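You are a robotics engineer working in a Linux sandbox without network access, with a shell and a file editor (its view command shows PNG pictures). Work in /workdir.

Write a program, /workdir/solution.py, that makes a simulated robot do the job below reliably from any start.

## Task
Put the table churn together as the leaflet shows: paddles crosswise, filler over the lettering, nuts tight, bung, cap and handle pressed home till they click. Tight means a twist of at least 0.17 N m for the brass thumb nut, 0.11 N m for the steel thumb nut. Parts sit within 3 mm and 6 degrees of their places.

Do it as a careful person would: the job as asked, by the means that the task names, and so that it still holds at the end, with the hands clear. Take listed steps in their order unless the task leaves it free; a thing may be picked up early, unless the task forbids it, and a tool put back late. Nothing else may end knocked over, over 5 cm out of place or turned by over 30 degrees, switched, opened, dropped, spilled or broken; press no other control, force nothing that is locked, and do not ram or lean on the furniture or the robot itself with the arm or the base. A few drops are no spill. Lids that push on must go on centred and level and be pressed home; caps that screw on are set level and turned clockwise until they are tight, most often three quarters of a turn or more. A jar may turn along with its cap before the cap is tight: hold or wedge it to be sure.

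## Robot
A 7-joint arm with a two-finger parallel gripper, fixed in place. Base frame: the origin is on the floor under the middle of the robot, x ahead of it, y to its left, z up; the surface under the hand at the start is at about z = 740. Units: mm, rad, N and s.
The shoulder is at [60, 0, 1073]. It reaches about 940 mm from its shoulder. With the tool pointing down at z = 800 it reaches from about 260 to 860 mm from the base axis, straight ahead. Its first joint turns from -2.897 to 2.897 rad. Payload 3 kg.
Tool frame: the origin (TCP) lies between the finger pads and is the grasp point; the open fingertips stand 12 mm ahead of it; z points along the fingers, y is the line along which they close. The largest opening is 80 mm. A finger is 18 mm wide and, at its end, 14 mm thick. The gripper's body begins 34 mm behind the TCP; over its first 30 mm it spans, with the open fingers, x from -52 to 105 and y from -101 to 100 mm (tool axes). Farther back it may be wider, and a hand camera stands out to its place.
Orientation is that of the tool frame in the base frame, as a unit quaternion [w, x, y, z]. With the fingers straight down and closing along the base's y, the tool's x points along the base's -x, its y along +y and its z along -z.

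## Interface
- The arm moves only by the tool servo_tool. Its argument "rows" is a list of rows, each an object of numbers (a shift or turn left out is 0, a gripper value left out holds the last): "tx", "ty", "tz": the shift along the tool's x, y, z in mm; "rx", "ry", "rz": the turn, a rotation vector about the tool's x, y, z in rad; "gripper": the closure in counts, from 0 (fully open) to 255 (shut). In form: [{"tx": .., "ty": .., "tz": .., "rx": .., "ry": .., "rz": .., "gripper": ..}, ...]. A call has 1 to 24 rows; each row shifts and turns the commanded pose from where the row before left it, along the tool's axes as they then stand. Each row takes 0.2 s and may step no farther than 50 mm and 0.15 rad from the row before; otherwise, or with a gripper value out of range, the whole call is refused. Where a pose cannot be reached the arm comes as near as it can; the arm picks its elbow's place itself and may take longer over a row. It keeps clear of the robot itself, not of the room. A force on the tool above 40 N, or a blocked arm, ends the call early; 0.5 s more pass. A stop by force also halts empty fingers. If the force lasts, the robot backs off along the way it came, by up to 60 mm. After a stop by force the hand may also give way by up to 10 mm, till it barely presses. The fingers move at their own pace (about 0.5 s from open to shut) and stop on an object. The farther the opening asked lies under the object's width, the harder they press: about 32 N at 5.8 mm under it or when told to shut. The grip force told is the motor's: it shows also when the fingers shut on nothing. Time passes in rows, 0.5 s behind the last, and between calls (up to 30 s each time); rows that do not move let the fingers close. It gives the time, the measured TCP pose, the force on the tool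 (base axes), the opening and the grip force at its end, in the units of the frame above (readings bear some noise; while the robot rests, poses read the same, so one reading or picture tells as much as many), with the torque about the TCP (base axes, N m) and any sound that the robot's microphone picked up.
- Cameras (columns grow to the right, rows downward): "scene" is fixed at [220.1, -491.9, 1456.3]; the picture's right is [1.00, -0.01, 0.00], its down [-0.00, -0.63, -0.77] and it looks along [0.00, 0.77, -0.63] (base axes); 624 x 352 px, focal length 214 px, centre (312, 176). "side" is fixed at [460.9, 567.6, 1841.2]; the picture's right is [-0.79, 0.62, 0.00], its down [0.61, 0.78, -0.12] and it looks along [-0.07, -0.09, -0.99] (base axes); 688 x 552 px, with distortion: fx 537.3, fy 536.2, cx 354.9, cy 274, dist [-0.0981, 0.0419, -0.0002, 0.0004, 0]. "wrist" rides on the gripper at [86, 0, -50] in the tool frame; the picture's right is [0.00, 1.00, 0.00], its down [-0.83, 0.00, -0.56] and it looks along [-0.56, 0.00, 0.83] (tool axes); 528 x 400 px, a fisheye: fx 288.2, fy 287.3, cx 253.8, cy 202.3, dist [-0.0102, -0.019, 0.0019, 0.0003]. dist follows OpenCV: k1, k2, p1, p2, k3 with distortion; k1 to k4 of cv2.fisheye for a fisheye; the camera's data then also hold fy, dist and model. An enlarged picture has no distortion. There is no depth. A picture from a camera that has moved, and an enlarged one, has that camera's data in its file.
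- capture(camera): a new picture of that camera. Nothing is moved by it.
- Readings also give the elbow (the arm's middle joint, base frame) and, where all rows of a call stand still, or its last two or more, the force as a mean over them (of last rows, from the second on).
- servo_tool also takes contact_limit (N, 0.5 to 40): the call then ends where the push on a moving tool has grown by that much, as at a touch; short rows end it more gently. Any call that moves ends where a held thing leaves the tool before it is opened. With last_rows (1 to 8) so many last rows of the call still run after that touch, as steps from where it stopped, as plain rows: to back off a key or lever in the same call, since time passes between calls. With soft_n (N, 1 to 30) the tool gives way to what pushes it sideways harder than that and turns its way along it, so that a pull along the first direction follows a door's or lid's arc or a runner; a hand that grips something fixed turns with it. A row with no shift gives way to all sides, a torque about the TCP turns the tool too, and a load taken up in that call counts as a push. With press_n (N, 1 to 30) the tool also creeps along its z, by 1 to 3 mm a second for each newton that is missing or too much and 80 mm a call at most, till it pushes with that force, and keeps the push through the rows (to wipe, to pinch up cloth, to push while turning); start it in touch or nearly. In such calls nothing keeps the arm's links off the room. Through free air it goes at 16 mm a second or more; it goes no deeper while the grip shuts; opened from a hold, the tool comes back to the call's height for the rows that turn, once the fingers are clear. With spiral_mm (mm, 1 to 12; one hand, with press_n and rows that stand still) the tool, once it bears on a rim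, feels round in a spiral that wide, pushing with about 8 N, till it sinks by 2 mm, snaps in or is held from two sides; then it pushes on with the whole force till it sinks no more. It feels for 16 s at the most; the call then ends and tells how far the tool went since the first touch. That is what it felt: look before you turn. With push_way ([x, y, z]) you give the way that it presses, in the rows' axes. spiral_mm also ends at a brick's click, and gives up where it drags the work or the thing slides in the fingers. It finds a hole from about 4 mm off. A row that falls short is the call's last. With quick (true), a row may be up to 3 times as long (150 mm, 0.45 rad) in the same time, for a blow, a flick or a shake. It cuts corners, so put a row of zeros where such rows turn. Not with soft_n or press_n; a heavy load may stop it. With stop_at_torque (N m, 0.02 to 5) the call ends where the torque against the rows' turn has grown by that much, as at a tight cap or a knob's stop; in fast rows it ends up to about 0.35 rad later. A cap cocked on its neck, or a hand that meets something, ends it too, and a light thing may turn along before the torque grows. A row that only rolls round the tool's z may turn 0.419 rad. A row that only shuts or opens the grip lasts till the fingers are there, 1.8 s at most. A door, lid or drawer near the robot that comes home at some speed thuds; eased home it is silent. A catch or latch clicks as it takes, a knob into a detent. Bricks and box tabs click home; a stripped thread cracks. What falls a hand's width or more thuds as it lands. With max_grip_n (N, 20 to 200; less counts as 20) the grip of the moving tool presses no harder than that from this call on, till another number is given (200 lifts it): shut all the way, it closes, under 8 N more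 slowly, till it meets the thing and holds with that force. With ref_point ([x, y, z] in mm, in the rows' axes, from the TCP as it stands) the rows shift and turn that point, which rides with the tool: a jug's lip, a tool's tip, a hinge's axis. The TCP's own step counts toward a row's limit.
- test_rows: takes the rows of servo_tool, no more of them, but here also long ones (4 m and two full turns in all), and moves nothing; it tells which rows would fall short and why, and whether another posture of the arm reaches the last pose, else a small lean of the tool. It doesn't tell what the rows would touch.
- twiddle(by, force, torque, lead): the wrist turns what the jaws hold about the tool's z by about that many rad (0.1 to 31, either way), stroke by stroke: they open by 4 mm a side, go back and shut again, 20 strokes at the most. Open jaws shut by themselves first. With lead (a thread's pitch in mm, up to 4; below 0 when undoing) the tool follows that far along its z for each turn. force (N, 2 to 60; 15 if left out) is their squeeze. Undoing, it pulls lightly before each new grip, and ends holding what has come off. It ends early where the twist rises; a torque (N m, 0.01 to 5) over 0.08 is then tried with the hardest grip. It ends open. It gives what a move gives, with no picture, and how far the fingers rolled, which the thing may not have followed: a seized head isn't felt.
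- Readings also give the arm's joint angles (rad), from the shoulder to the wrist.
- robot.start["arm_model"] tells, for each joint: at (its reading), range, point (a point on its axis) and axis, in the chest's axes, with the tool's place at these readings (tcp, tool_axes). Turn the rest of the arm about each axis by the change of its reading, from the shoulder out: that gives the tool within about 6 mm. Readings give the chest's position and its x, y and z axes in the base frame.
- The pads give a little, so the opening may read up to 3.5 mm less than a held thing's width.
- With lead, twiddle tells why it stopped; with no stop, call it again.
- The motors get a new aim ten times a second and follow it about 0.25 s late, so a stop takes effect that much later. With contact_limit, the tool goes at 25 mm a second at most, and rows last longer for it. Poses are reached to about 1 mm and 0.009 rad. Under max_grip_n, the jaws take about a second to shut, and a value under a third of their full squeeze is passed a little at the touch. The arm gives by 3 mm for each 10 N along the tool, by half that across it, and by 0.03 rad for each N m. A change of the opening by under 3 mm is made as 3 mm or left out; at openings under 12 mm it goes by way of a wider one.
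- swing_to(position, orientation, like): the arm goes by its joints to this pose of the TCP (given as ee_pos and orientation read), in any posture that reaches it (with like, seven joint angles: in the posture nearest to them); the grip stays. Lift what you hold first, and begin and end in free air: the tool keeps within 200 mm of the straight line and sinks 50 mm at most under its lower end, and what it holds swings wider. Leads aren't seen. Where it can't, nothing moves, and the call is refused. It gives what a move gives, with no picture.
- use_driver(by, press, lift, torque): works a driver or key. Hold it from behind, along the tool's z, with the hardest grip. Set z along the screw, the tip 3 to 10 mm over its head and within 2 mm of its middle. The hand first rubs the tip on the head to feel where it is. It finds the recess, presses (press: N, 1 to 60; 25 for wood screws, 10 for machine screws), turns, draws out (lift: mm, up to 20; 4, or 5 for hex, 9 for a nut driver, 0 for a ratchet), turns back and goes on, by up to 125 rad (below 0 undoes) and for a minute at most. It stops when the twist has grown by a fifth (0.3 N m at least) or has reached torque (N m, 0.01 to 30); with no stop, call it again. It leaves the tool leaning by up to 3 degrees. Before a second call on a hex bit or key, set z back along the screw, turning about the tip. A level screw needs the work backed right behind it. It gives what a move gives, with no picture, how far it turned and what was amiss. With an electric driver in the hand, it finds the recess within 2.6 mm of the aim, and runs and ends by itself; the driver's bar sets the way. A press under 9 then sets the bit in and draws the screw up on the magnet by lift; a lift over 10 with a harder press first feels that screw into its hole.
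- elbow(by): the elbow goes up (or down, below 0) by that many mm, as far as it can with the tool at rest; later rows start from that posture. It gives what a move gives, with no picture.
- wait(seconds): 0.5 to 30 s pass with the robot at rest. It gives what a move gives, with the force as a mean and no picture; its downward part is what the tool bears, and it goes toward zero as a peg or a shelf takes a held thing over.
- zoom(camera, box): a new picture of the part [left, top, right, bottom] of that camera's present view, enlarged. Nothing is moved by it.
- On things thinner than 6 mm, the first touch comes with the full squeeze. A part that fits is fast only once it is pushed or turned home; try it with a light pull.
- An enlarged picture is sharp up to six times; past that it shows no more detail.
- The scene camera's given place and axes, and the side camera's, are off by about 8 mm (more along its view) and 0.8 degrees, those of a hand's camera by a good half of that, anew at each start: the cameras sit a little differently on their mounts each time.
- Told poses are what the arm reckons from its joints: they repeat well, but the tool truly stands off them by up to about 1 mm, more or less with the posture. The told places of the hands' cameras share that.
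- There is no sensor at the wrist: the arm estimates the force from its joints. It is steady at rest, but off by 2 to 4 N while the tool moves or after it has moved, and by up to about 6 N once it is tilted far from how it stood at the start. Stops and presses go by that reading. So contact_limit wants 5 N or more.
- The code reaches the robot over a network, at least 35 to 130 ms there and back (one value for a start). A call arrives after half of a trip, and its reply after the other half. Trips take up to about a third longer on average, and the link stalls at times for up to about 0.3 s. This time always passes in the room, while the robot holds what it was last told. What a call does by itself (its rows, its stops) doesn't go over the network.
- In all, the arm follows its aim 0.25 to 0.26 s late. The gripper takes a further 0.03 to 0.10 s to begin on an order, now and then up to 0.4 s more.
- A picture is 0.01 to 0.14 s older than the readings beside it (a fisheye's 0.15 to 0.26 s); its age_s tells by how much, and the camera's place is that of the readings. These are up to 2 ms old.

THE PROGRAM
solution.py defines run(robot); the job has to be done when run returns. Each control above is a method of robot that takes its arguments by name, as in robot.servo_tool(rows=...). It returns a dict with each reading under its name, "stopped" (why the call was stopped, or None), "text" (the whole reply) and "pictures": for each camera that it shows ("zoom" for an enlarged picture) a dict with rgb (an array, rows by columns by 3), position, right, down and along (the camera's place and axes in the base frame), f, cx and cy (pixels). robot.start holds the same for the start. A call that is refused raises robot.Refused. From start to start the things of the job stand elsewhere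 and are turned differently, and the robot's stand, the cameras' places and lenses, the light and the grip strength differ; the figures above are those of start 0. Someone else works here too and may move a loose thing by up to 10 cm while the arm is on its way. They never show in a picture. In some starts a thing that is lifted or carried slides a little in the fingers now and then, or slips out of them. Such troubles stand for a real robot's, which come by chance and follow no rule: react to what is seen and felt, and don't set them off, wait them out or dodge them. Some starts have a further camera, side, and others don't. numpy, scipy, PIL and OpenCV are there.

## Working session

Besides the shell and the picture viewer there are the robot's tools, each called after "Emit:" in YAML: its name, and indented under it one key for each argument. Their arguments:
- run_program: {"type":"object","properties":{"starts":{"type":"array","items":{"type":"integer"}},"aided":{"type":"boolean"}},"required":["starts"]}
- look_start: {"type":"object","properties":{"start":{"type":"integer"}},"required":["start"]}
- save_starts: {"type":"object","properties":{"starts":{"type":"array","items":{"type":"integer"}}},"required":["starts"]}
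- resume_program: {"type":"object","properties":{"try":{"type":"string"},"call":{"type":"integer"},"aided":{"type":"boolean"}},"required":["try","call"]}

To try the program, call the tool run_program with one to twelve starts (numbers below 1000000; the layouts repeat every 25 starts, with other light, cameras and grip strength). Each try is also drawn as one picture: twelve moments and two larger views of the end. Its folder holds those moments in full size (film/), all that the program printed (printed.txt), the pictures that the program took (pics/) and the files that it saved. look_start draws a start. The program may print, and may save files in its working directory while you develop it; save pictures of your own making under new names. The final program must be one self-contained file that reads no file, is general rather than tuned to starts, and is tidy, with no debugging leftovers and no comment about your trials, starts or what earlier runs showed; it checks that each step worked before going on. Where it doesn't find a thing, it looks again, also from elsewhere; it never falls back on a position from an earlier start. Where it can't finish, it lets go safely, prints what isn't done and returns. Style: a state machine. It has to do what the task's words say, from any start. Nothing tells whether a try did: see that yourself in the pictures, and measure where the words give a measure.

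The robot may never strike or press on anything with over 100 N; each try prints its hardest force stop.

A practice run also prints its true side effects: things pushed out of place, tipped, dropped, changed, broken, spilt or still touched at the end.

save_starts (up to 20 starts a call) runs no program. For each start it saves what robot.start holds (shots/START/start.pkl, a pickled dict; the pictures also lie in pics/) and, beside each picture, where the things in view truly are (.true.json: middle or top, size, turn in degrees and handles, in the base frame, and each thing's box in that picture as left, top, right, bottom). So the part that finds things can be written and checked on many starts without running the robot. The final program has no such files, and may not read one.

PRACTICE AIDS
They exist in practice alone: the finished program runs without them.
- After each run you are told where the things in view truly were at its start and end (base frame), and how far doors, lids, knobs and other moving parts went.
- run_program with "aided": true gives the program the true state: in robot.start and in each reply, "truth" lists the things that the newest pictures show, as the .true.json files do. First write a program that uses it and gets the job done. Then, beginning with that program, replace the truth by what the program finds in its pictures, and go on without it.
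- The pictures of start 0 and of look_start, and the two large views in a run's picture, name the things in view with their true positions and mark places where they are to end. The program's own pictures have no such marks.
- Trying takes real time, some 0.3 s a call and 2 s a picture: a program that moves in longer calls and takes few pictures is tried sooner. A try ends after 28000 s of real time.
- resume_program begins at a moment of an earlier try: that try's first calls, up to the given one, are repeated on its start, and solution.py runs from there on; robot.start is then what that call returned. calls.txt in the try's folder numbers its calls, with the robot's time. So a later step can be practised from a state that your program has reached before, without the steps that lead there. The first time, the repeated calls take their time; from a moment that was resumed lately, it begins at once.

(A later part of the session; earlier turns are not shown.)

```bash
cd /workdir/src; cat p0_base.py p3_arm.py
```

```text
"""Puts the table churn together in the leaflet's order, with the wrist camera as the only eye.

Every part has an edge model that is fitted to enlarged pictures: on the table, in the hand and
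on the churn.  A state machine takes each part through find, pick, mount, secure and check.
Units are mm, rad, N and s.  A pose is a 4 x 4 matrix; a part's z axis points up when it is mounted.
"""
import copy
from contextlib import suppress
from dataclasses import dataclass
from enum import Enum, auto
from functools import lru_cache
from itertools import islice, product

import cv2
import numpy as np
from scipy.ndimage import gaussian_filter1d
from scipy.optimize import linear_sum_assignment
from scipy.spatial import cKDTree
from scipy.spatial.transform import Rotation

TABLE = 740.0
X, Y, Z = np.eye(3)
QUARTER = np.pi / 2


class Trouble(Exception):
    """A step didn't go as planned."""


# ---------------------------------------------------------------- poses

def rotation(vector):
    return cv2.Rodrigues(np.asarray(vector, float))[0]


def rotation_vector(axes):
    return cv2.Rodrigues(np.ascontiguousarray(axes))[0].ravel()


def squared_up(axes):
    """The nearest true rotation."""
    u, _, vt = np.linalg.svd(np.asarray(axes, float))
    return u @ vt


def pose(place=(0, 0, 0), axes=np.eye(3)):
    result = np.eye(4)
    result[:3, :3], result[:3, 3] = axes, place
    return result


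def rigid(frame):
    """The frame without the rounding errors that long chains of products pile up."""
    return pose(frame[:3, 3], squared_up(frame[:3, :3]))


def turn(axis, angle):
    return pose(axes=rotation(axis * angle))


def standing(place, yaw):
    return pose(place, rotation(Z * yaw))


def inverse(frame):
    return pose(-frame[:3, 3] @ frame[:3, :3], frame[:3, :3].T)


def apply(frame, points):
    return np.asarray(points, float) @ frame[:3, :3].T + frame[:3, 3]


def shifted(frame, shift):
    return pose(frame[:3, 3] + shift, frame[:3, :3])


def spun(frame, angle):
    """The frame turned about the vertical through its origin."""
    return pose(frame[:3, 3], rotation(Z * angle) @ frame[:3, :3])


def yaw_of(frame):
    return np.arctan2(frame[1, 0] - frame[0, 1], frame[0, 0] + frame[1, 1])


def tilt_of(frame):
    return np.arccos(np.clip(frame[2, 2], -1, 1))


def wrapped(angle, period=2 * np.pi):
    return (angle + period / 2) % period - period / 2


def unit(vector):
    return vector / (np.linalg.norm(vector, axis=-1, keepdims=True) + 1e-12)


def heading(angle):
    return np.array([np.cos(angle), np.sin(angle), 0.0])


def around(count, span=2 * np.pi):
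    return np.arange(count) * span / count


def spaced(low, high, pitch):
    return np.linspace(low, high, int(np.ceil(abs(high - low) / pitch)) + 1)


# ---------------------------------------------------------------- the arm

SHOULDER = np.array([60.0, 0.0, 1073.0])
UPPER_ARM, FOREARM, FULL_STRETCH, EASY_STRETCH = 326.6, 392.8, 712.0, 700.0
TWIST_RANGE = (-2.0, 3.57)
DOWN = turn(Y, np.pi)
OPEN, TIPS, NUT_PLAY = 80.0, 12.0, 10.0
SINKING = 10.0      # mm a row: slow enough for a force stop to be gentle
UPPER_HAND = (Block((20, 94), (-18, 18), (-90, -45)), Block((94, 107), (-18, 18), (-90, -60)),
              Block((-52, -20), (-50, 50), (-100, -45)), Block((-62, 62), (-104, 104), (-150, -100)))


def bearing(point):
    return np.arctan2(point[1] - SHOULDER[1], point[0] - SHOULDER[0])


def distance_out(point):
    return np.hypot(point[0] - SHOULDER[0], point[1] - SHOULDER[1])


def place_at(angle, distance, z=TABLE):
    return SHOULDER * (1, 1, 0) + distance * heading(angle) + z * Z


def pointing_down(place, yaw, lean=0.0):
    """A tool pose; at yaw = bearing the camera is on the robot's side, and a lean lowers it."""
    return standing(place, yaw) @ turn(Y, -lean) @ DOWN


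def arm_points(tool):
    """Flange, wrist and elbow with the elbow up, and the way along which the forearm turns."""
    along = tool[:3, 2]
    flange = tool[:3, 3] - 207 * along
    out = heading(bearing(flange))
    wrist = flange - 88 * unit(np.cross(along, np.cross(Z, out)))
    span = np.linalg.norm(wrist - SHOULDER)
    slope = np.arcsin((wrist[2] - SHOULDER[2]) / span)
    slope -= np.arccos(min(1, (span ** 2 + FOREARM ** 2 - UPPER_ARM ** 2) / (2 * span * FOREARM)))
    elbow = wrist - FOREARM * (np.cos(slope) * out + np.sin(slope) * Z)
    return flange, wrist, elbow, np.cos(slope - 0.21) * out + np.sin(slope - 0.21) * Z


def stretch(tool):
    return np.linalg.norm(arm_points(tool)[1] - SHOULDER)


def to_polar(tool):
    """Bearing, distance, height, twist about the vertical and the two tilts of a tool pose."""
    place = tool[:3, 3]
    axes = (turn(Z, -bearing(place)) @ tool @ DOWN)[:3, :3]
    tilt = unit(np.cross(Z, axes[:, 2])) * tilt_of(axes)
    twist = wrapped(yaw_of(rotation(-tilt) @ axes) - np.mean(TWIST_RANGE)) + np.mean(TWIST_RANGE)
    return np.array([bearing(place), distance_out(place), place[2], twist, *tilt[:2]])


def from_polar(polar):
    angle, distance, z, twist, *tilt = polar
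    return standing(place_at(angle, distance, z), angle) @ pose(axes=rotation([*tilt, 0])) @ turn(Z, twist) @ DOWN


def wrist_hinge(tool):
    """The wrist's bend, as a sine that is 0 where it is straight, and the axis about which it bends."""
    flange, _, _, forearm = arm_points(tool)
    side, hinge = heading(bearing(flange) + QUARTER), np.cross(forearm, tool[:3, 2])
    return hinge @ side, unit(hinge + max(0, 0.05 - hinge @ side) * side)


def arm_links(tool):
    """Ends and radius of the capsules that enclose wrist and forearm, which bulges out along the wrist's hinge."""
    flange, wrist, elbow, _ = arm_points(tool)
    bulge = wrist + 85 * wrist_hinge(tool)[1]
    return (apply(tool, -150 * Z), flange, 55), (flange, wrist, 65), (wrist, elbow, 75), (wrist, bulge, 64), (bulge, elbow, 55)


def wrist_angles(tool):
    """The wrist's bend and how much of its roll is left either way."""
    (bend, hinge), twist = wrist_hinge(tool), to_polar(tool)[3]
    roll = twist + wrapped(np.arctan2(-tool[:3, 0] @ hinge, tool[:3, 1] @ hinge) - twist)
    return bend, min(min(roll, twist) - TWIST_RANGE[0], TWIST_RANGE[1] - max(roll, twist))


def in_reach(tool, limit=FULL_STRETCH, least=(-0.35, 0.0)):
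    """Whether the arm takes that pose within that stretch and with at least those wrist angles."""
    return 270 < stretch(tool) <= limit and all(np.greater(wrist_angles(tool), least))


def drawn_in(tool, limit):
    """The pose moved toward the shoulder's axis as far as the arm is too short for it."""
    for _ in range(3):
        tool = shifted(tool, -max(stretch(tool) - limit, 0) * heading(bearing(tool[:3, 3])))
    return tool


def arc(start, goal, limit):
    """The way round the shoulder from start to goal."""
    a, b = to_polar(start), to_polar(goal)
    b[0] = a[0] + wrapped(b[0] - a[0])
    return lambda share: drawn_in(from_polar(a + share * (b - a)), limit)


def straight(start, goal):
    swing = rotation_vector(start[:3, :3].T @ goal[:3, :3])
    return lambda share: pose(start[:3, 3] + share * (goal[:3, 3] - start[:3, 3]), start[:3, :3] @ rotation(share * swing))


def gap(a, b):
    """Distance and angle between two poses."""
    return np.linalg.norm(a[:3, 3] - b[:3, 3]), np.linalg.norm(rotation_vector(a[:3, :3].T @ b[:3, :3]))


def rows_through(poses):
    steps = [inverse(a) @ b for a, b in zip(poses, poses[1:])]
    return [dict(zip(('tx', 'ty', 'tz', 'rx', 'ry', 'rz'), map(float, (*s[:3, 3], *rotation_vector(s[:3, :3])))))
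            for s in steps]


def grip_row(opening):
    return {'gripper': round(255 * (1 - min(opening, OPEN) / OPEN))}


@lru_cache(maxsize=None)
def hand_boxes(opening):
    return np.array([(b.x, b.y, b.z) for b in (*hand_shape(opening).solids, *UPPER_HAND)], float)


def height_over_table(tool, opening):
    return tool[2, 3] + (hand_boxes(round(opening)) * tool[2, :3, None]).min(2).sum(1).min() - TABLE


def clearance(tool, opening, cloud, load=None):
    """The least distance of hand, wrist and load from the obstacle points and the table, up to 22 mm."""
    boxes, least = hand_boxes(round(opening)), height_over_table(tool, opening) + 1
    if load is not None:
        boxes = np.concatenate([boxes, [np.c_[load.min(0), load.max(0)]]])
        least = min(least, apply(tool, load)[:, 2].min() - TABLE)
    local = apply(inverse(tool), cloud)
    for axis, low, high in zip(range(3), boxes[..., 0].min(0), boxes[..., 1].max(0)):
        local = local[abs(local[:, axis] - (low + high) / 2) < (high - low) / 2 + 22]
    outside = np.maximum(np.maximum(boxes[..., 0] - local[:, None], local[:, None] - boxes[..., 1]), 0)
    least = min(least, np.sqrt((outside ** 2).sum(2).min(initial=22 ** 2)))
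    for a, b, radius in arm_links(tool) if least > 0 else ():
        high = cloud[cloud[:, 2] > min(a[2], b[2]) - radius - 22] - a
        share = np.clip(high @ (b - a) / ((b - a) @ (b - a)), 0, 1)[:, None]
        least = min(least, np.linalg.norm(high - share * (b - a), axis=1).min(initial=1e3) - radius)
    return least


class Arm:
    """Moves the robot and takes its pictures."""

    def __init__(self, robot):
        self.robot, self.clicks = robot, 0
        self.lens = robot.start['pictures']['wrist']
        self._note(robot.start)
        self.told_mount = inverse(self.tool) @ self._camera(self.lens)
        if 'arm_model' in robot.start:
            axes = squared_up(np.array(robot.start['arm_model']['tool_axes']) @ robot.start['chest axes']).T
            self.told_mount = inverse(pose(self.tool[:3, 3], axes)) @ self._camera(self.lens)
        self.mount = self.told_mount.copy()

    @staticmethod
    def _camera(picture):
        return pose(picture['position'], squared_up([picture['right'], picture['down'], picture['along']]).T)

    def _note(self, reply):
        w, x, y, z = reply['orientation']
        self.reply, self.tool = reply, pose(reply['ee_pos'], Rotation.from_quat([x, y, z, w]).as_matrix())
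        self.opening = reply['grip_width']
        self.clicks += 'snap' in str(reply.get('heard')) or 'click' in str(reply.get('heard'))

    def call(self, control, **arguments):
        try:
            self._note(getattr(self.robot, control)(**arguments))
        except self.robot.Refused as refusal:
            raise Trouble(f'{control} was refused: {refusal}') from refusal
        if 'left the tool' in str(self.reply['stopped']):
            raise Trouble('the part has slipped out of the fingers')
        return self.reply

    def grip(self, opening):
        self.call('servo_tool', rows=[grip_row(opening), {}])

    def spin(self, start, angle, width):
        """One stroke on a free-running nut of that width: open, back to the start, shut and turn clockwise by the angle."""
        count, back = int(np.ceil(abs(angle) / 0.4)), yaw_of(inverse(self.tool) @ start)
        rows = [grip_row(width + NUT_PLAY)] + [{'rz': float(back / count)}] * count + rows_through([self.tool @ turn(Z, back), start])
        rows += [{}, grip_row(0)] + [{'rz': float(angle / count)}] * count + [{}]
        if stopped := self.call('servo_tool', rows=rows)['stopped']:
            raise Trouble(f'the nut was not turned: {stopped}')
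        if abs(self.opening - width) > 3:
            raise Trouble('the nut is not between the fingers')

    def follow(self, path, speed=42.0, rest=1):
        """Runs along a path in free air, easing in and out and sinking slowly; speed is in mm a row."""
        shares = np.linspace(0, 1, 17)
        poses = [path(share) for share in shares]
        steps = [(*gap(a, b), a[2, 3] - b[2, 3]) for a, b in zip(poses, poses[1:])]
        costs = np.r_[0, np.cumsum(np.divide(steps, (speed, 0.13, SINKING)).max(1) + 1e-6)]
        calls = int(np.ceil(costs[-1] / 17))
        paces = np.r_[0, 0.25, 0.6, np.ones(max(0, int(np.ceil(costs[-1] / calls - 1.7)))), 0.6, 0.25]
        for index in range(calls):
            marks = np.interp((index + paces.cumsum() / paces.sum()) / calls * costs[-1], costs, shares)
            stopped = self.call('servo_tool', rows=rows_through([path(mark) for mark in marks]) + [{}] * rest)['stopped']
            if stopped:
                raise Trouble(f'a move was stopped: {stopped}')

    def move(self, goal, speed=20.0, rest=3):
        """Goes straight to the goal; after a full rest it has to be there."""
        for _ in range(2):
            self.follow(straight(self.tool, goal), speed, rest)
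            if rest < 3 or max(np.divide(gap(self.tool, goal), (3.5, 0.035))) < 1:
                return
            if any('leant on' in reading for reading in self.reply):
                break
        raise Trouble('the arm fell short of its goal')

    def rise(self, height):
        """Goes slowly straight up, out from among the parts."""
        self.move(shifted(self.tool, height * Z), speed=10, rest=0)

    def lift_elbow(self):
        if abs(self.reply['joint angles'][2]) > 0.6:
            self.call('elbow', by=60.0)

    def unwind(self):
        """Rises high over the table and goes by the joints into the plain posture with the elbow up, if there is a way."""
        angle = bearing(self.tool[:3, 3])
        goal = pointing_down(place_at(angle, 570, 1090), angle + 0.8)
        self.move(drawn_in(shifted(self.tool, max(0, goal[2, 3] - self.tool[2, 3]) * Z), FULL_STRETCH), speed=30, rest=1)
        x, y, z, w = Rotation.from_matrix(goal[:3, :3]).as_quat().tolist()
        with suppress(Trouble):
            self.call('swing_to', position=goal[:3, 3].tolist(), orientation=[w, x, y, z],
                      like=[float(angle), 0.3, 0.0, 1.9, 0.0, 1.0, -0.8])

    def hop(self, goal, cloud, load):
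        """Goes up, across and down, no higher than the obstacles ask, and tells whether it got there."""
        limit = max(EASY_STRETCH, min(stretch(self.tool), 718), stretch(goal))
        for height in max(self.tool[2, 3], goal[2, 3]) + np.arange(0, 320, 20):
            a, b = (shifted(end, (height - end[2, 3]) * Z) for end in (self.tool, goal))
            across = arc(a, b, limit)
            count = int(max(np.divide(gap(a, b), (14, 0.12)))) + 2
            if all(clearance(across(share), self.opening, cloud, load) > 12 for share in np.linspace(0, 1, count)):
                break
        for end in (across(0), across(1)):
            if max(np.divide(gap(self.tool, end), (2, 0.02))) > 1 and gap(end, goal)[0] > 8:
                self.follow(arc(self.tool, end, limit))
                self.lift_elbow()
                if gap(self.tool, end)[0] > 60:
                    return False
        self.follow(arc(self.tool, goal, limit + 1), rest=3)
        self.lift_elbow()
        return max(np.divide(gap(self.tool, goal), (15, 0.08))) < 1

    def travel(self, goal, cloud, load=None):
        """Goes over the obstacles to the goal; where the joints are wound up, it unwinds them first."""
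        joints = self.reply['joint angles']
        if abs(joints[2]) > 1.2 or abs(joints[4]) > 1.7 or not self.hop(goal, cloud, load):
            self.unwind()
            if not self.hop(goal, cloud, load):
                raise Trouble('the arm does not get there')

    def feel(self, goal, limit=7.0, step=1.0):
        """Creeps toward the goal and tells whether it touched something on the way."""
        count = max(1, int(np.ceil(max(np.divide(gap(self.tool, goal), (step, 0.02))))))
        path = straight(self.tool, goal)
        rows = rows_through([path(share) for share in np.linspace(0, 1, count + 1)])
        for end in range((count - 1) % 24 + 1, count + 1, 24):
            if self.call('servo_tool', rows=rows[max(0, end - 24):end], contact_limit=limit)['stopped']:
                return True
        return False

    def push(self):
        """Pushes straight down, harder each time, till a click has been heard."""
        for force in (14.0, 20.0, 26.0, 32.0):
            if not self.clicks:
                depth = 9 + 0.6 * force
                self.feel(shifted(self.tool, -depth * Z), force, depth / 23)

    def viewpoint(self, target, distance, yaw, slant):
        """The tool pose that looks at the target from that far, slanted so much from the vertical."""
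        tool = pointing_down(target, yaw, slant - tilt_of(self.mount))
        return shifted(tool, target - apply(tool @ self.mount, distance * Z))

    def look(self, points=None, load=None):
        """An enlarged picture that takes in the points, or the widest one; a load is a shape and its pose in the hand."""
        frame, size, middle = np.array(self.lens['rgb'].shape[1::-1]), 380.0, np.array([self.lens['cx'], self.lens['cy']])
        if points is not None:
            seen = apply(inverse(self.tool @ self.mount), points)
            off_axis = np.arctan2(np.linalg.norm(seen[:, :2], axis=1), seen[:, 2])
            pixels = np.clip(middle + self.lens['f'] * off_axis[:, None] * unit(seen[:, :2]), 0, frame)
            size, middle = np.clip(np.ptp(pixels, axis=0).max(), 88, size), (pixels.min(0) + pixels.max(0)) / 2
        corner = np.clip(middle - size / 2, 0, frame - size)
        picture = self.robot.zoom(camera='wrist', box=[float(v) for v in (*corner, *(corner + size))])['pictures']['zoom']
        self.tool = pose(self.tool[:3, 3], (self._camera(picture) @ inverse(self.told_mount))[:3, :3])
        return View(picture, self.tool, self.opening, self.mount, load)
```

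```bash
cd /workdir/src; cat p4_parts.py p5_table.py
```

```text
# ---------------------------------------------------------------- the parts and the leaflet's steps

@dataclass
class Pinch:
    """The line or face on which a leaning hand may take a part; with no axis to close along, it is round there."""
    low: tuple
    high: tuple
    width: float
    axis: np.ndarray = None
    play: float = 0.0       # how far off that axis the fingers may close on an upright part
    floor: float = 0.0      # the height of the part's own shoulder that the fingertips have to clear

    def points(self):
        return np.array(list(product(*[spaced(a, b, 1) for a, b in zip(self.low, self.high)])))


@dataclass(eq=False)
class Kind:
    """A sort of part and how it is gripped, in its own axes."""
    name: str
    shape: Shape
    tint: tuple             # of its main body, against the table's colour
    area: float             # that it covers on the table
    symmetry: int = 0       # how often it matches itself in a turn; 0 if it is round
    width: float = 0.0      # between the fingers, for a grip from straight above
    grip: tuple = (0, 0)    # (x, z) of the tool's point in that grip
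    grip_turns: int = 24    # how many ways round the fingers may take it so
    pinches: tuple = ()
    falls: tuple = ()       # (pitch, roll) of the other attitudes in which it comes to rest
    likeness: tuple = ()    # changes of pose after which it looks nearly the same

    def turns(self, count):
        """So many turns to the full circle, as far as they differ for this kind."""
        return around(max(1, count // self.symmetry), 2 * np.pi / self.symmetry) if self.symmetry else np.zeros(1)


def end_pinch(shape):
    """Takes a lying part from end to end."""
    return Pinch((-4, -4, shape.middle[2]), (4, 4, shape.middle[2]), shape.high[2], Z)


def round_kind(name, shape, tint, area, width, grip, waist, falls, likeness=()):
    pinches = Pinch((0, 0, waist[0]), (0, 0, waist[1]), width), end_pinch(shape)
    return Kind(name, shape, tint, area, 0, width, (0, grip), 24, pinches, falls, likeness)


def nut_kind(name, radius, height, tint, area, grip):
    return round_kind(name, nut_shape(radius, height), tint, area, round(2 * radius - 0.6, 1), grip, (3, height),
                      (ON_SIDE, ON_HEAD), (pose(height * Z) @ turn(X, np.pi),))


PALE_WOOD, DARK_WOOD, BRASS, STEEL = (0.16, 0.3, -0.1), (0.46, 0.32, -0.9), (0.25, 0.65, -0.5), (0.03, 0.03, -0.4)
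ON_SIDE, ON_HEAD = (QUARTER, 0), (np.pi, 0)
ON_HOLDER = (1.7, 0), (1.7, 0.8)    # the attitudes of a lying spindle with its foot on the holder
CROCK = Kind('crock', crock_shape(), (0.5, 0.42, -0.9), 14000, 2)
HOLDER = Kind('spindle holder', holder_shape(), (0.3, 0.28, -0.45), 3700, 4)
SPINDLE = Kind('spindle', spindle_shape(), STEEL, 400, 4, 10, (0, 128), 4,
               tuple(Pinch((0, 0, z - 10), (0, 0, z + 10), 12.5) for z in (120, 85, 50)),
               ((1.61, 0),), (pose(158 * Z) @ turn(X, np.pi), *[turn(Z, a) for a in (-0.5, -0.25, 0.25, 0.5, 0.8)]))
PADDLE = Kind('paddle', paddle_shape(), PALE_WOOD, 1300, 2, 24, (0, 22), 2,
              (Pinch((0, 0, 6), (0, 0, 24), 24, Y, 0.5),
               *[Pinch((26 * side, 0, 0), (50 * side, 0, 24), 8, Y) for side in (-1, 1)],
               *[Pinch((26 * side, -4, 12), (50 * side, 4, 12), 24, Z) for side in (-1, 1)]),
              ((QUARTER, QUARTER), (QUARTER, QUARTER + 0.16), (QUARTER, QUARTER - 0.16), ON_SIDE))
LID = Kind('lid', lid_shape(), PALE_WOOD, 13500, 1, 26, (30, 21.5), 2,
           (*[Pinch((15 * side, 0, 10), (35 * side, 0, BAR_TOP), 26, Y, 0, DISC_TOP) for side in (-1, 1)],
            Pinch((0, POST_Y, 24), (0, POST_Y, 41), 8, None, 0, POST_BOSS)))
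WHEEL = Kind('wheel', wheel_shape(), (0.8, 0.15, -1.0), 3600, 1, 20, (0, 22), 2,
             (Pinch((0, 0, 8), (0, 0, WHEEL_HUB), 20, Y, 0.5, 6.5),), (), tuple(turn(Z, a) for a in around(4)[1:]))
PINION = Kind('pinion', pinion_shape(), BRASS, 600, 4, 21, (0, 22), 24,
              (Pinch((0, 0, 0), (0, 0, 20), 21, None, 0, 8), end_pinch(pinion_shape())),
              (ON_SIDE, (QUARTER, 0.17), (QUARTER, 0.35), ON_HEAD), (turn(Z, -np.pi / 6), turn(Z, np.pi / 6)))
BRASS_NUT = nut_kind('brass nut', 11.45, 14, BRASS, 420, 16)
STEEL_NUT = nut_kind('steel nut', 10.45, 12, STEEL, 370, 15)
COLLAR = round_kind('collar', collar_shape(), DARK_WOOD, 550, 25.8, 15, (0, 14), (ON_SIDE,))
BUNG = round_kind('bung', bung_shape(), PALE_WOOD, 680, 29, 24, (8, 23), (ON_SIDE, ON_HEAD, (0.98, 0)))
CAP = round_kind('cap', cap_shape(), (0.2, 0.1, -1.3), 280, 18, 16, (0, 13.5), (ON_SIDE, ON_HEAD, (2.6, 0)))
HANDLE = round_kind('handle', handle_shape(), DARK_WOOD, 800, 21, 35, (24, 37), ((1.46, 0),))
STUD = stud_shape()


@dataclass(eq=False)
class Thing:
    kind: Kind
    frame: np.ndarray
    mounted: bool = False
    slack: float = 0.0      # the turns that a nut still has to make to its seat

    @property
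    def place(self):
        return self.frame[:3, 3]

    @property
    def cloud(self):
        return apply(self.frame, self.kind.shape.cloud)


class Finish(Enum):
    REST = auto()       # set down on its seat
    SLIDE = auto()      # let go on the spindle, to slide down to its seat
    PRESS = auto()      # pressed home till it clicks
    RUN_DOWN = auto()   # turned till it nearly bears, so that the lid stays level
    TIGHTEN = auto()    # turned till it is tight, as is its fellow


@dataclass
class Step:
    """A part goes to its seat on a base; it meets peg or hole at the height entry, both in the base's axes."""
    name: str
    kind: Kind
    base: Kind
    seat: tuple
    entry: float
    finish: Finish = Finish.REST
    proud: float = 0.0      # how far over its seat the fingers leave it
    torque: float = 0.0


HOLDER_FLOOR, FOOT, LID_SEAT = 4.3, 8.0, 100.0
STEPS = (
    Step('spindle', SPINDLE, CROCK, (0, 0, FOOT), BEARING_TOP),
    Step('first paddle', PADDLE, SPINDLE, (0, 0, FLANGE[1]), SPINDLE_LENGTH, Finish.SLIDE, 79),
    Step('collar', COLLAR, SPINDLE, (0, 0, FLANGE[1] + 24), SPINDLE_LENGTH, Finish.SLIDE, 62),
    Step('second paddle', PADDLE, SPINDLE, (0, 0, FLANGE[1] + 38), SPINDLE_LENGTH, Finish.SLIDE, 41),
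    Step('lid', LID, CROCK, (0, 0, LID_SEAT), FOOT + SPINDLE_LENGTH),
    Step('first brass nut', BRASS_NUT, LID, (STUD_X, 0, LUG_TOP), STUD_TOP - LID_SEAT, Finish.RUN_DOWN, 6.2),
    Step('second brass nut', BRASS_NUT, LID, (-STUD_X, 0, LUG_TOP), STUD_TOP - LID_SEAT, Finish.TIGHTEN, 6.2, 0.17),
    Step('bung', BUNG, LID, (0, FILLER_Y, 0), DISC_TOP, Finish.PRESS, 5),
    Step('pinion', PINION, SPINDLE, (0, 0, LID_SEAT + BAR_TOP - FOOT), SPINDLE_LENGTH),
    Step('cap', CAP, SPINDLE, (0, 0, 140), SPINDLE_LENGTH, Finish.PRESS, 2),
    Step('wheel', WHEEL, LID, (0, POST_Y, POST_BOSS), POST_TOP),
    Step('steel nut', STEEL_NUT, LID, (0, POST_Y, 43), POST_TOP, Finish.TIGHTEN, 6.2, 0.11),
    Step('handle', HANDLE, WHEEL, (CRANK_X, 0, CRANK_BOSS), CRANK_TOP, Finish.PRESS, 1),
)


# ---------------------------------------------------------------- what lies on the table

def tints(colours, white):
    """Red over green, green over blue and lightness, as logarithms against the table's colour."""
    red, green, blue = np.moveaxis(np.log((colours + 8) / (white + 8)), -1, 0)
    return np.stack([red - green, green - blue, green], -1)


def table_white(views):
    pixels = np.vstack([cv2.blur(view.image, (5, 5))[:320:6, ::6].reshape(-1, 3) for view in views])
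    return np.median(pixels[pixels[:, 2] > np.percentile(pixels[:, 2], 65)], 0)


def disc(radius):
    return cv2.getStructuringElement(cv2.MORPH_ELLIPSE, (2 * radius + 1,) * 2)


def bare_table(view, white):
    """The mask of the pixels that show the bare table."""
    tint = tints(cv2.GaussianBlur(view.image, (0, 0), 1.0), white)
    slope = np.hypot(*np.gradient(tint[..., 2]))
    marked = (np.hypot(tint[..., 0], tint[..., 1]) > 0.15) | (tint[..., 2] < -0.9) | (slope > 0.035)
    height, width = marked.shape
    coarse = np.stack(np.meshgrid(np.arange(2, width, 4), np.arange(2, height, 4)), -1)
    open_view = view.shows(view.on_level(coarse, TABLE).reshape(-1, 3), margin=0).reshape(coarse.shape[:2])
    open_view = cv2.resize(cv2.erode(np.uint8(open_view), disc(3)), (width, height), interpolation=cv2.INTER_NEAREST)
    plain = open_view & (1 - cv2.morphologyEx(np.uint8(marked), cv2.MORPH_CLOSE, disc(3)))
    _, labels, stats, _ = cv2.connectedComponentsWithStats(plain, connectivity=4)
    return np.uint8(plain & (stats[labels, cv2.CC_STAT_AREA] > 7000))


class TableMap:
    """A grid over the table: what no view showed bare is covered, till a known thing explains it."""
    CELL, HALF = 2.0, 1100.0

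    def __init__(self, views, white):
        bare = np.zeros((int(2 * self.HALF / self.CELL),) * 2, np.uint8)
        for view in views:
            corners = np.float32([(0, 0), (1, 0), (1, 1), (0, 1)]) * np.float32(view.image.shape[1::-1])
            warp = cv2.getPerspectiveTransform(corners, np.float32(self.cells(view.on_level(corners, TABLE + 9))))
            bare |= cv2.warpPerspective(bare_table(view, white), warp, bare.shape, flags=cv2.INTER_NEAREST)
        _, labels = cv2.connectedComponents(bare, connectivity=4)
        self.covered = np.uint8(labels != np.bincount(labels[bare > 0], minlength=2).argmax())

    def cells(self, points):
        return (points[..., :2] - SHOULDER[:2] + self.HALF) / self.CELL

    def cover(self, points, grid=None):
        """Whether the table is covered at each of the points."""
        cells = np.clip(np.round(self.cells(points)).astype(int), 0, len(self.covered) - 1)
        return (self.covered if grid is None else grid)[cells[..., 1], cells[..., 0]] > 0

    def patches(self, at_edges=False):
        """The points of each covered patch in reach that is small enough to be a part; at_edges adds bumps on larger ones."""
        covered = cv2.morphologyEx(self.covered, cv2.MORPH_OPEN, disc(1))
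        if at_edges:
            covered = cv2.morphologyEx(covered & ~cv2.morphologyEx(covered, cv2.MORPH_OPEN, disc(38)), cv2.MORPH_OPEN, disc(3))
        _, labels, stats, _ = cv2.connectedComponentsWithStats(covered, connectivity=4)
        areas, patches = stats[:, cv2.CC_STAT_AREA] * self.CELL ** 2, []
        for label in np.flatnonzero((70 < areas) & (areas < 45000)):
            flat = np.argwhere(labels == label)[:, ::-1] * self.CELL - self.HALF + SHOULDER[:2]
            patches.append(np.c_[flat, np.full(len(flat), TABLE)])
        return sorted((p for p in patches if 250 < distance_out(p.mean(0)) < 960), key=lambda p: bearing(p[0]))

    def explain(self, thing):
        hull = cv2.convexHull(np.round(self.cells(thing.cloud)).astype(np.int32))
        cv2.fillConvexPoly(self.covered, hull, 0)
        cv2.polylines(self.covered, [hull], True, 0, 7)

    def scenery(self):
        """Points over whatever else stands on the table, taken to rise steeply from its front edge."""
        distances = spaced(300, 1080, 7)
        points = np.array([place_at(a, distances[:, None]) for a in spaced(-np.pi, np.pi, 0.018)])
        grid = self.covered
        for operation, radius in ((cv2.MORPH_OPEN, 2), (cv2.MORPH_CLOSE, 12), (cv2.MORPH_OPEN, 6)):
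            grid = cv2.morphologyEx(grid, operation, disc(radius))
        covered = self.cover(points, grid)
        depth = distances - np.maximum.accumulate(np.where(covered, -np.inf, distances), axis=1)
        top = points[covered & (depth < 280)] + np.minimum(10 + 1.4 * depth[covered & (depth < 280)], 270)[:, None] * Z
        return np.vstack([top, points[covered & (depth < 10)] + 5 * Z])


def footprint(thing):
    """The table's cells under a thing."""
    cells = np.unique(np.round(thing.cloud[:, :2] / TableMap.CELL), axis=0)
    return np.c_[cells * TableMap.CELL, np.full(len(cells), TABLE)]


def tint_match(view, kind, frame, white):
    """From 0.6 to 1: how well the colour at that pose suits the kind."""
    points = apply(frame, kind.shape.patch)
    points = points[view.shows(points)]
    if len(points) < 6:
        return 0.6
    tint = tints(np.median(view.colours(view.project(points)[None])[0], 0), white)
    return 0.6 + 0.4 * np.exp(-0.5 * np.linalg.norm((tint - kind.tint) / (0.25, 0.3, 0.9)) ** 2)


def lettering(view, frame, others):
    """The share of blue on the crock's wall at its -y side, or None if the view doesn't face that."""
    ways = np.array([heading(a - QUARTER) for a in spaced(-0.55, 0.55, 0.015)])
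    points = apply(frame, np.vstack([63.2 * ways + z * Z for z in spaced(18, 62, 1)]))
    shown = view.shows(points, [(CROCK.shape, frame), *others])
    if shown.mean() < 0.5 or unit(view.camera[:3, 3] - points.mean(0)) @ frame[:3, 1] > -0.25:
        return None
    colours = view.colours(view.project(points[shown])[None])[0]
    return np.mean(tints(colours, np.median(colours, 0))[:, :2].sum(1) < -0.3)


def on_table(kind, frame):
    """The pose raised or lowered till the part touches the table."""
    return shifted(frame, (TABLE - apply(frame, kind.shape.cloud)[:, 2].min()) * Z)


def resting_poses(kind, place, pitch, roll):
    """The part in that attitude, turned all ways, with its middle over the place."""
    frame = turn(Y, pitch) @ turn(Z, roll)
    frame = on_table(kind, shifted(frame, -apply(frame, kind.shape.middle)))
    count = max(24, round(np.ptp(kind.shape.cloud, axis=0).max() * (0.6 if kind.symmetry < 2 else 1.2)))
    return [standing(place * (1, 1, 0), a) @ frame for a in (kind.turns(count) if pitch in (0, np.pi) else around(count))]


def freedom(kind, frame):
    """How far a fit may shift and turn a part that rests on the table."""
    if abs(frame[2, 2]) < 0.99:
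        return (FREE, FREE, 4.0, 0.12, 0.12, 0.3) if kind is SPINDLE else (FREE, FREE, 1.0, 0.05, 0.05, 0.3)
    return FREE, FREE, 0.5, FIXED, FIXED, 1.0 if kind.symmetry else FIXED


def locate_part(views, kind, starts, reach, spread, others):
    """Like locate, and then tells the part's pose from those that look nearly the same; one that explains more edges counts more."""
    best = locate(views, kind.shape, starts, reach, spread, others)
    rivals = [locate(views, kind.shape, [best[0] @ change], min(reach, 4), spread, others, count=2) for change in kind.likeness]
    return max([best, *rivals], key=lambda item: item[1] ** 2 * sum(len(view.edges(kind.shape, item[0], others)[0]) for view in views))


def recognise(view, kind, patch, white, others, fallen):
    """The best pose of that kind within the patch, and how well edges and colour bear it out."""
    reach = 55 if kind is SPINDLE else 7 + np.sqrt(max(len(patch) * TableMap.CELL ** 2 - 1.5 * kind.area, 0.003 * kind.area))
    attitudes = (ON_HOLDER if kind is SPINDLE else ((0, 0),)) + (kind.falls if fallen or kind is HANDLE else ())
    starts = [resting_poses(kind, patch.mean(0), *attitude) for attitude in attitudes]
    frame, agreed = max((locate_part([view], kind, poses, reach, freedom(kind, poses[0]), others) for poses in starts),
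                        key=lambda item: item[1])
    return frame, agreed * tint_match(view, kind, frame, white)
```

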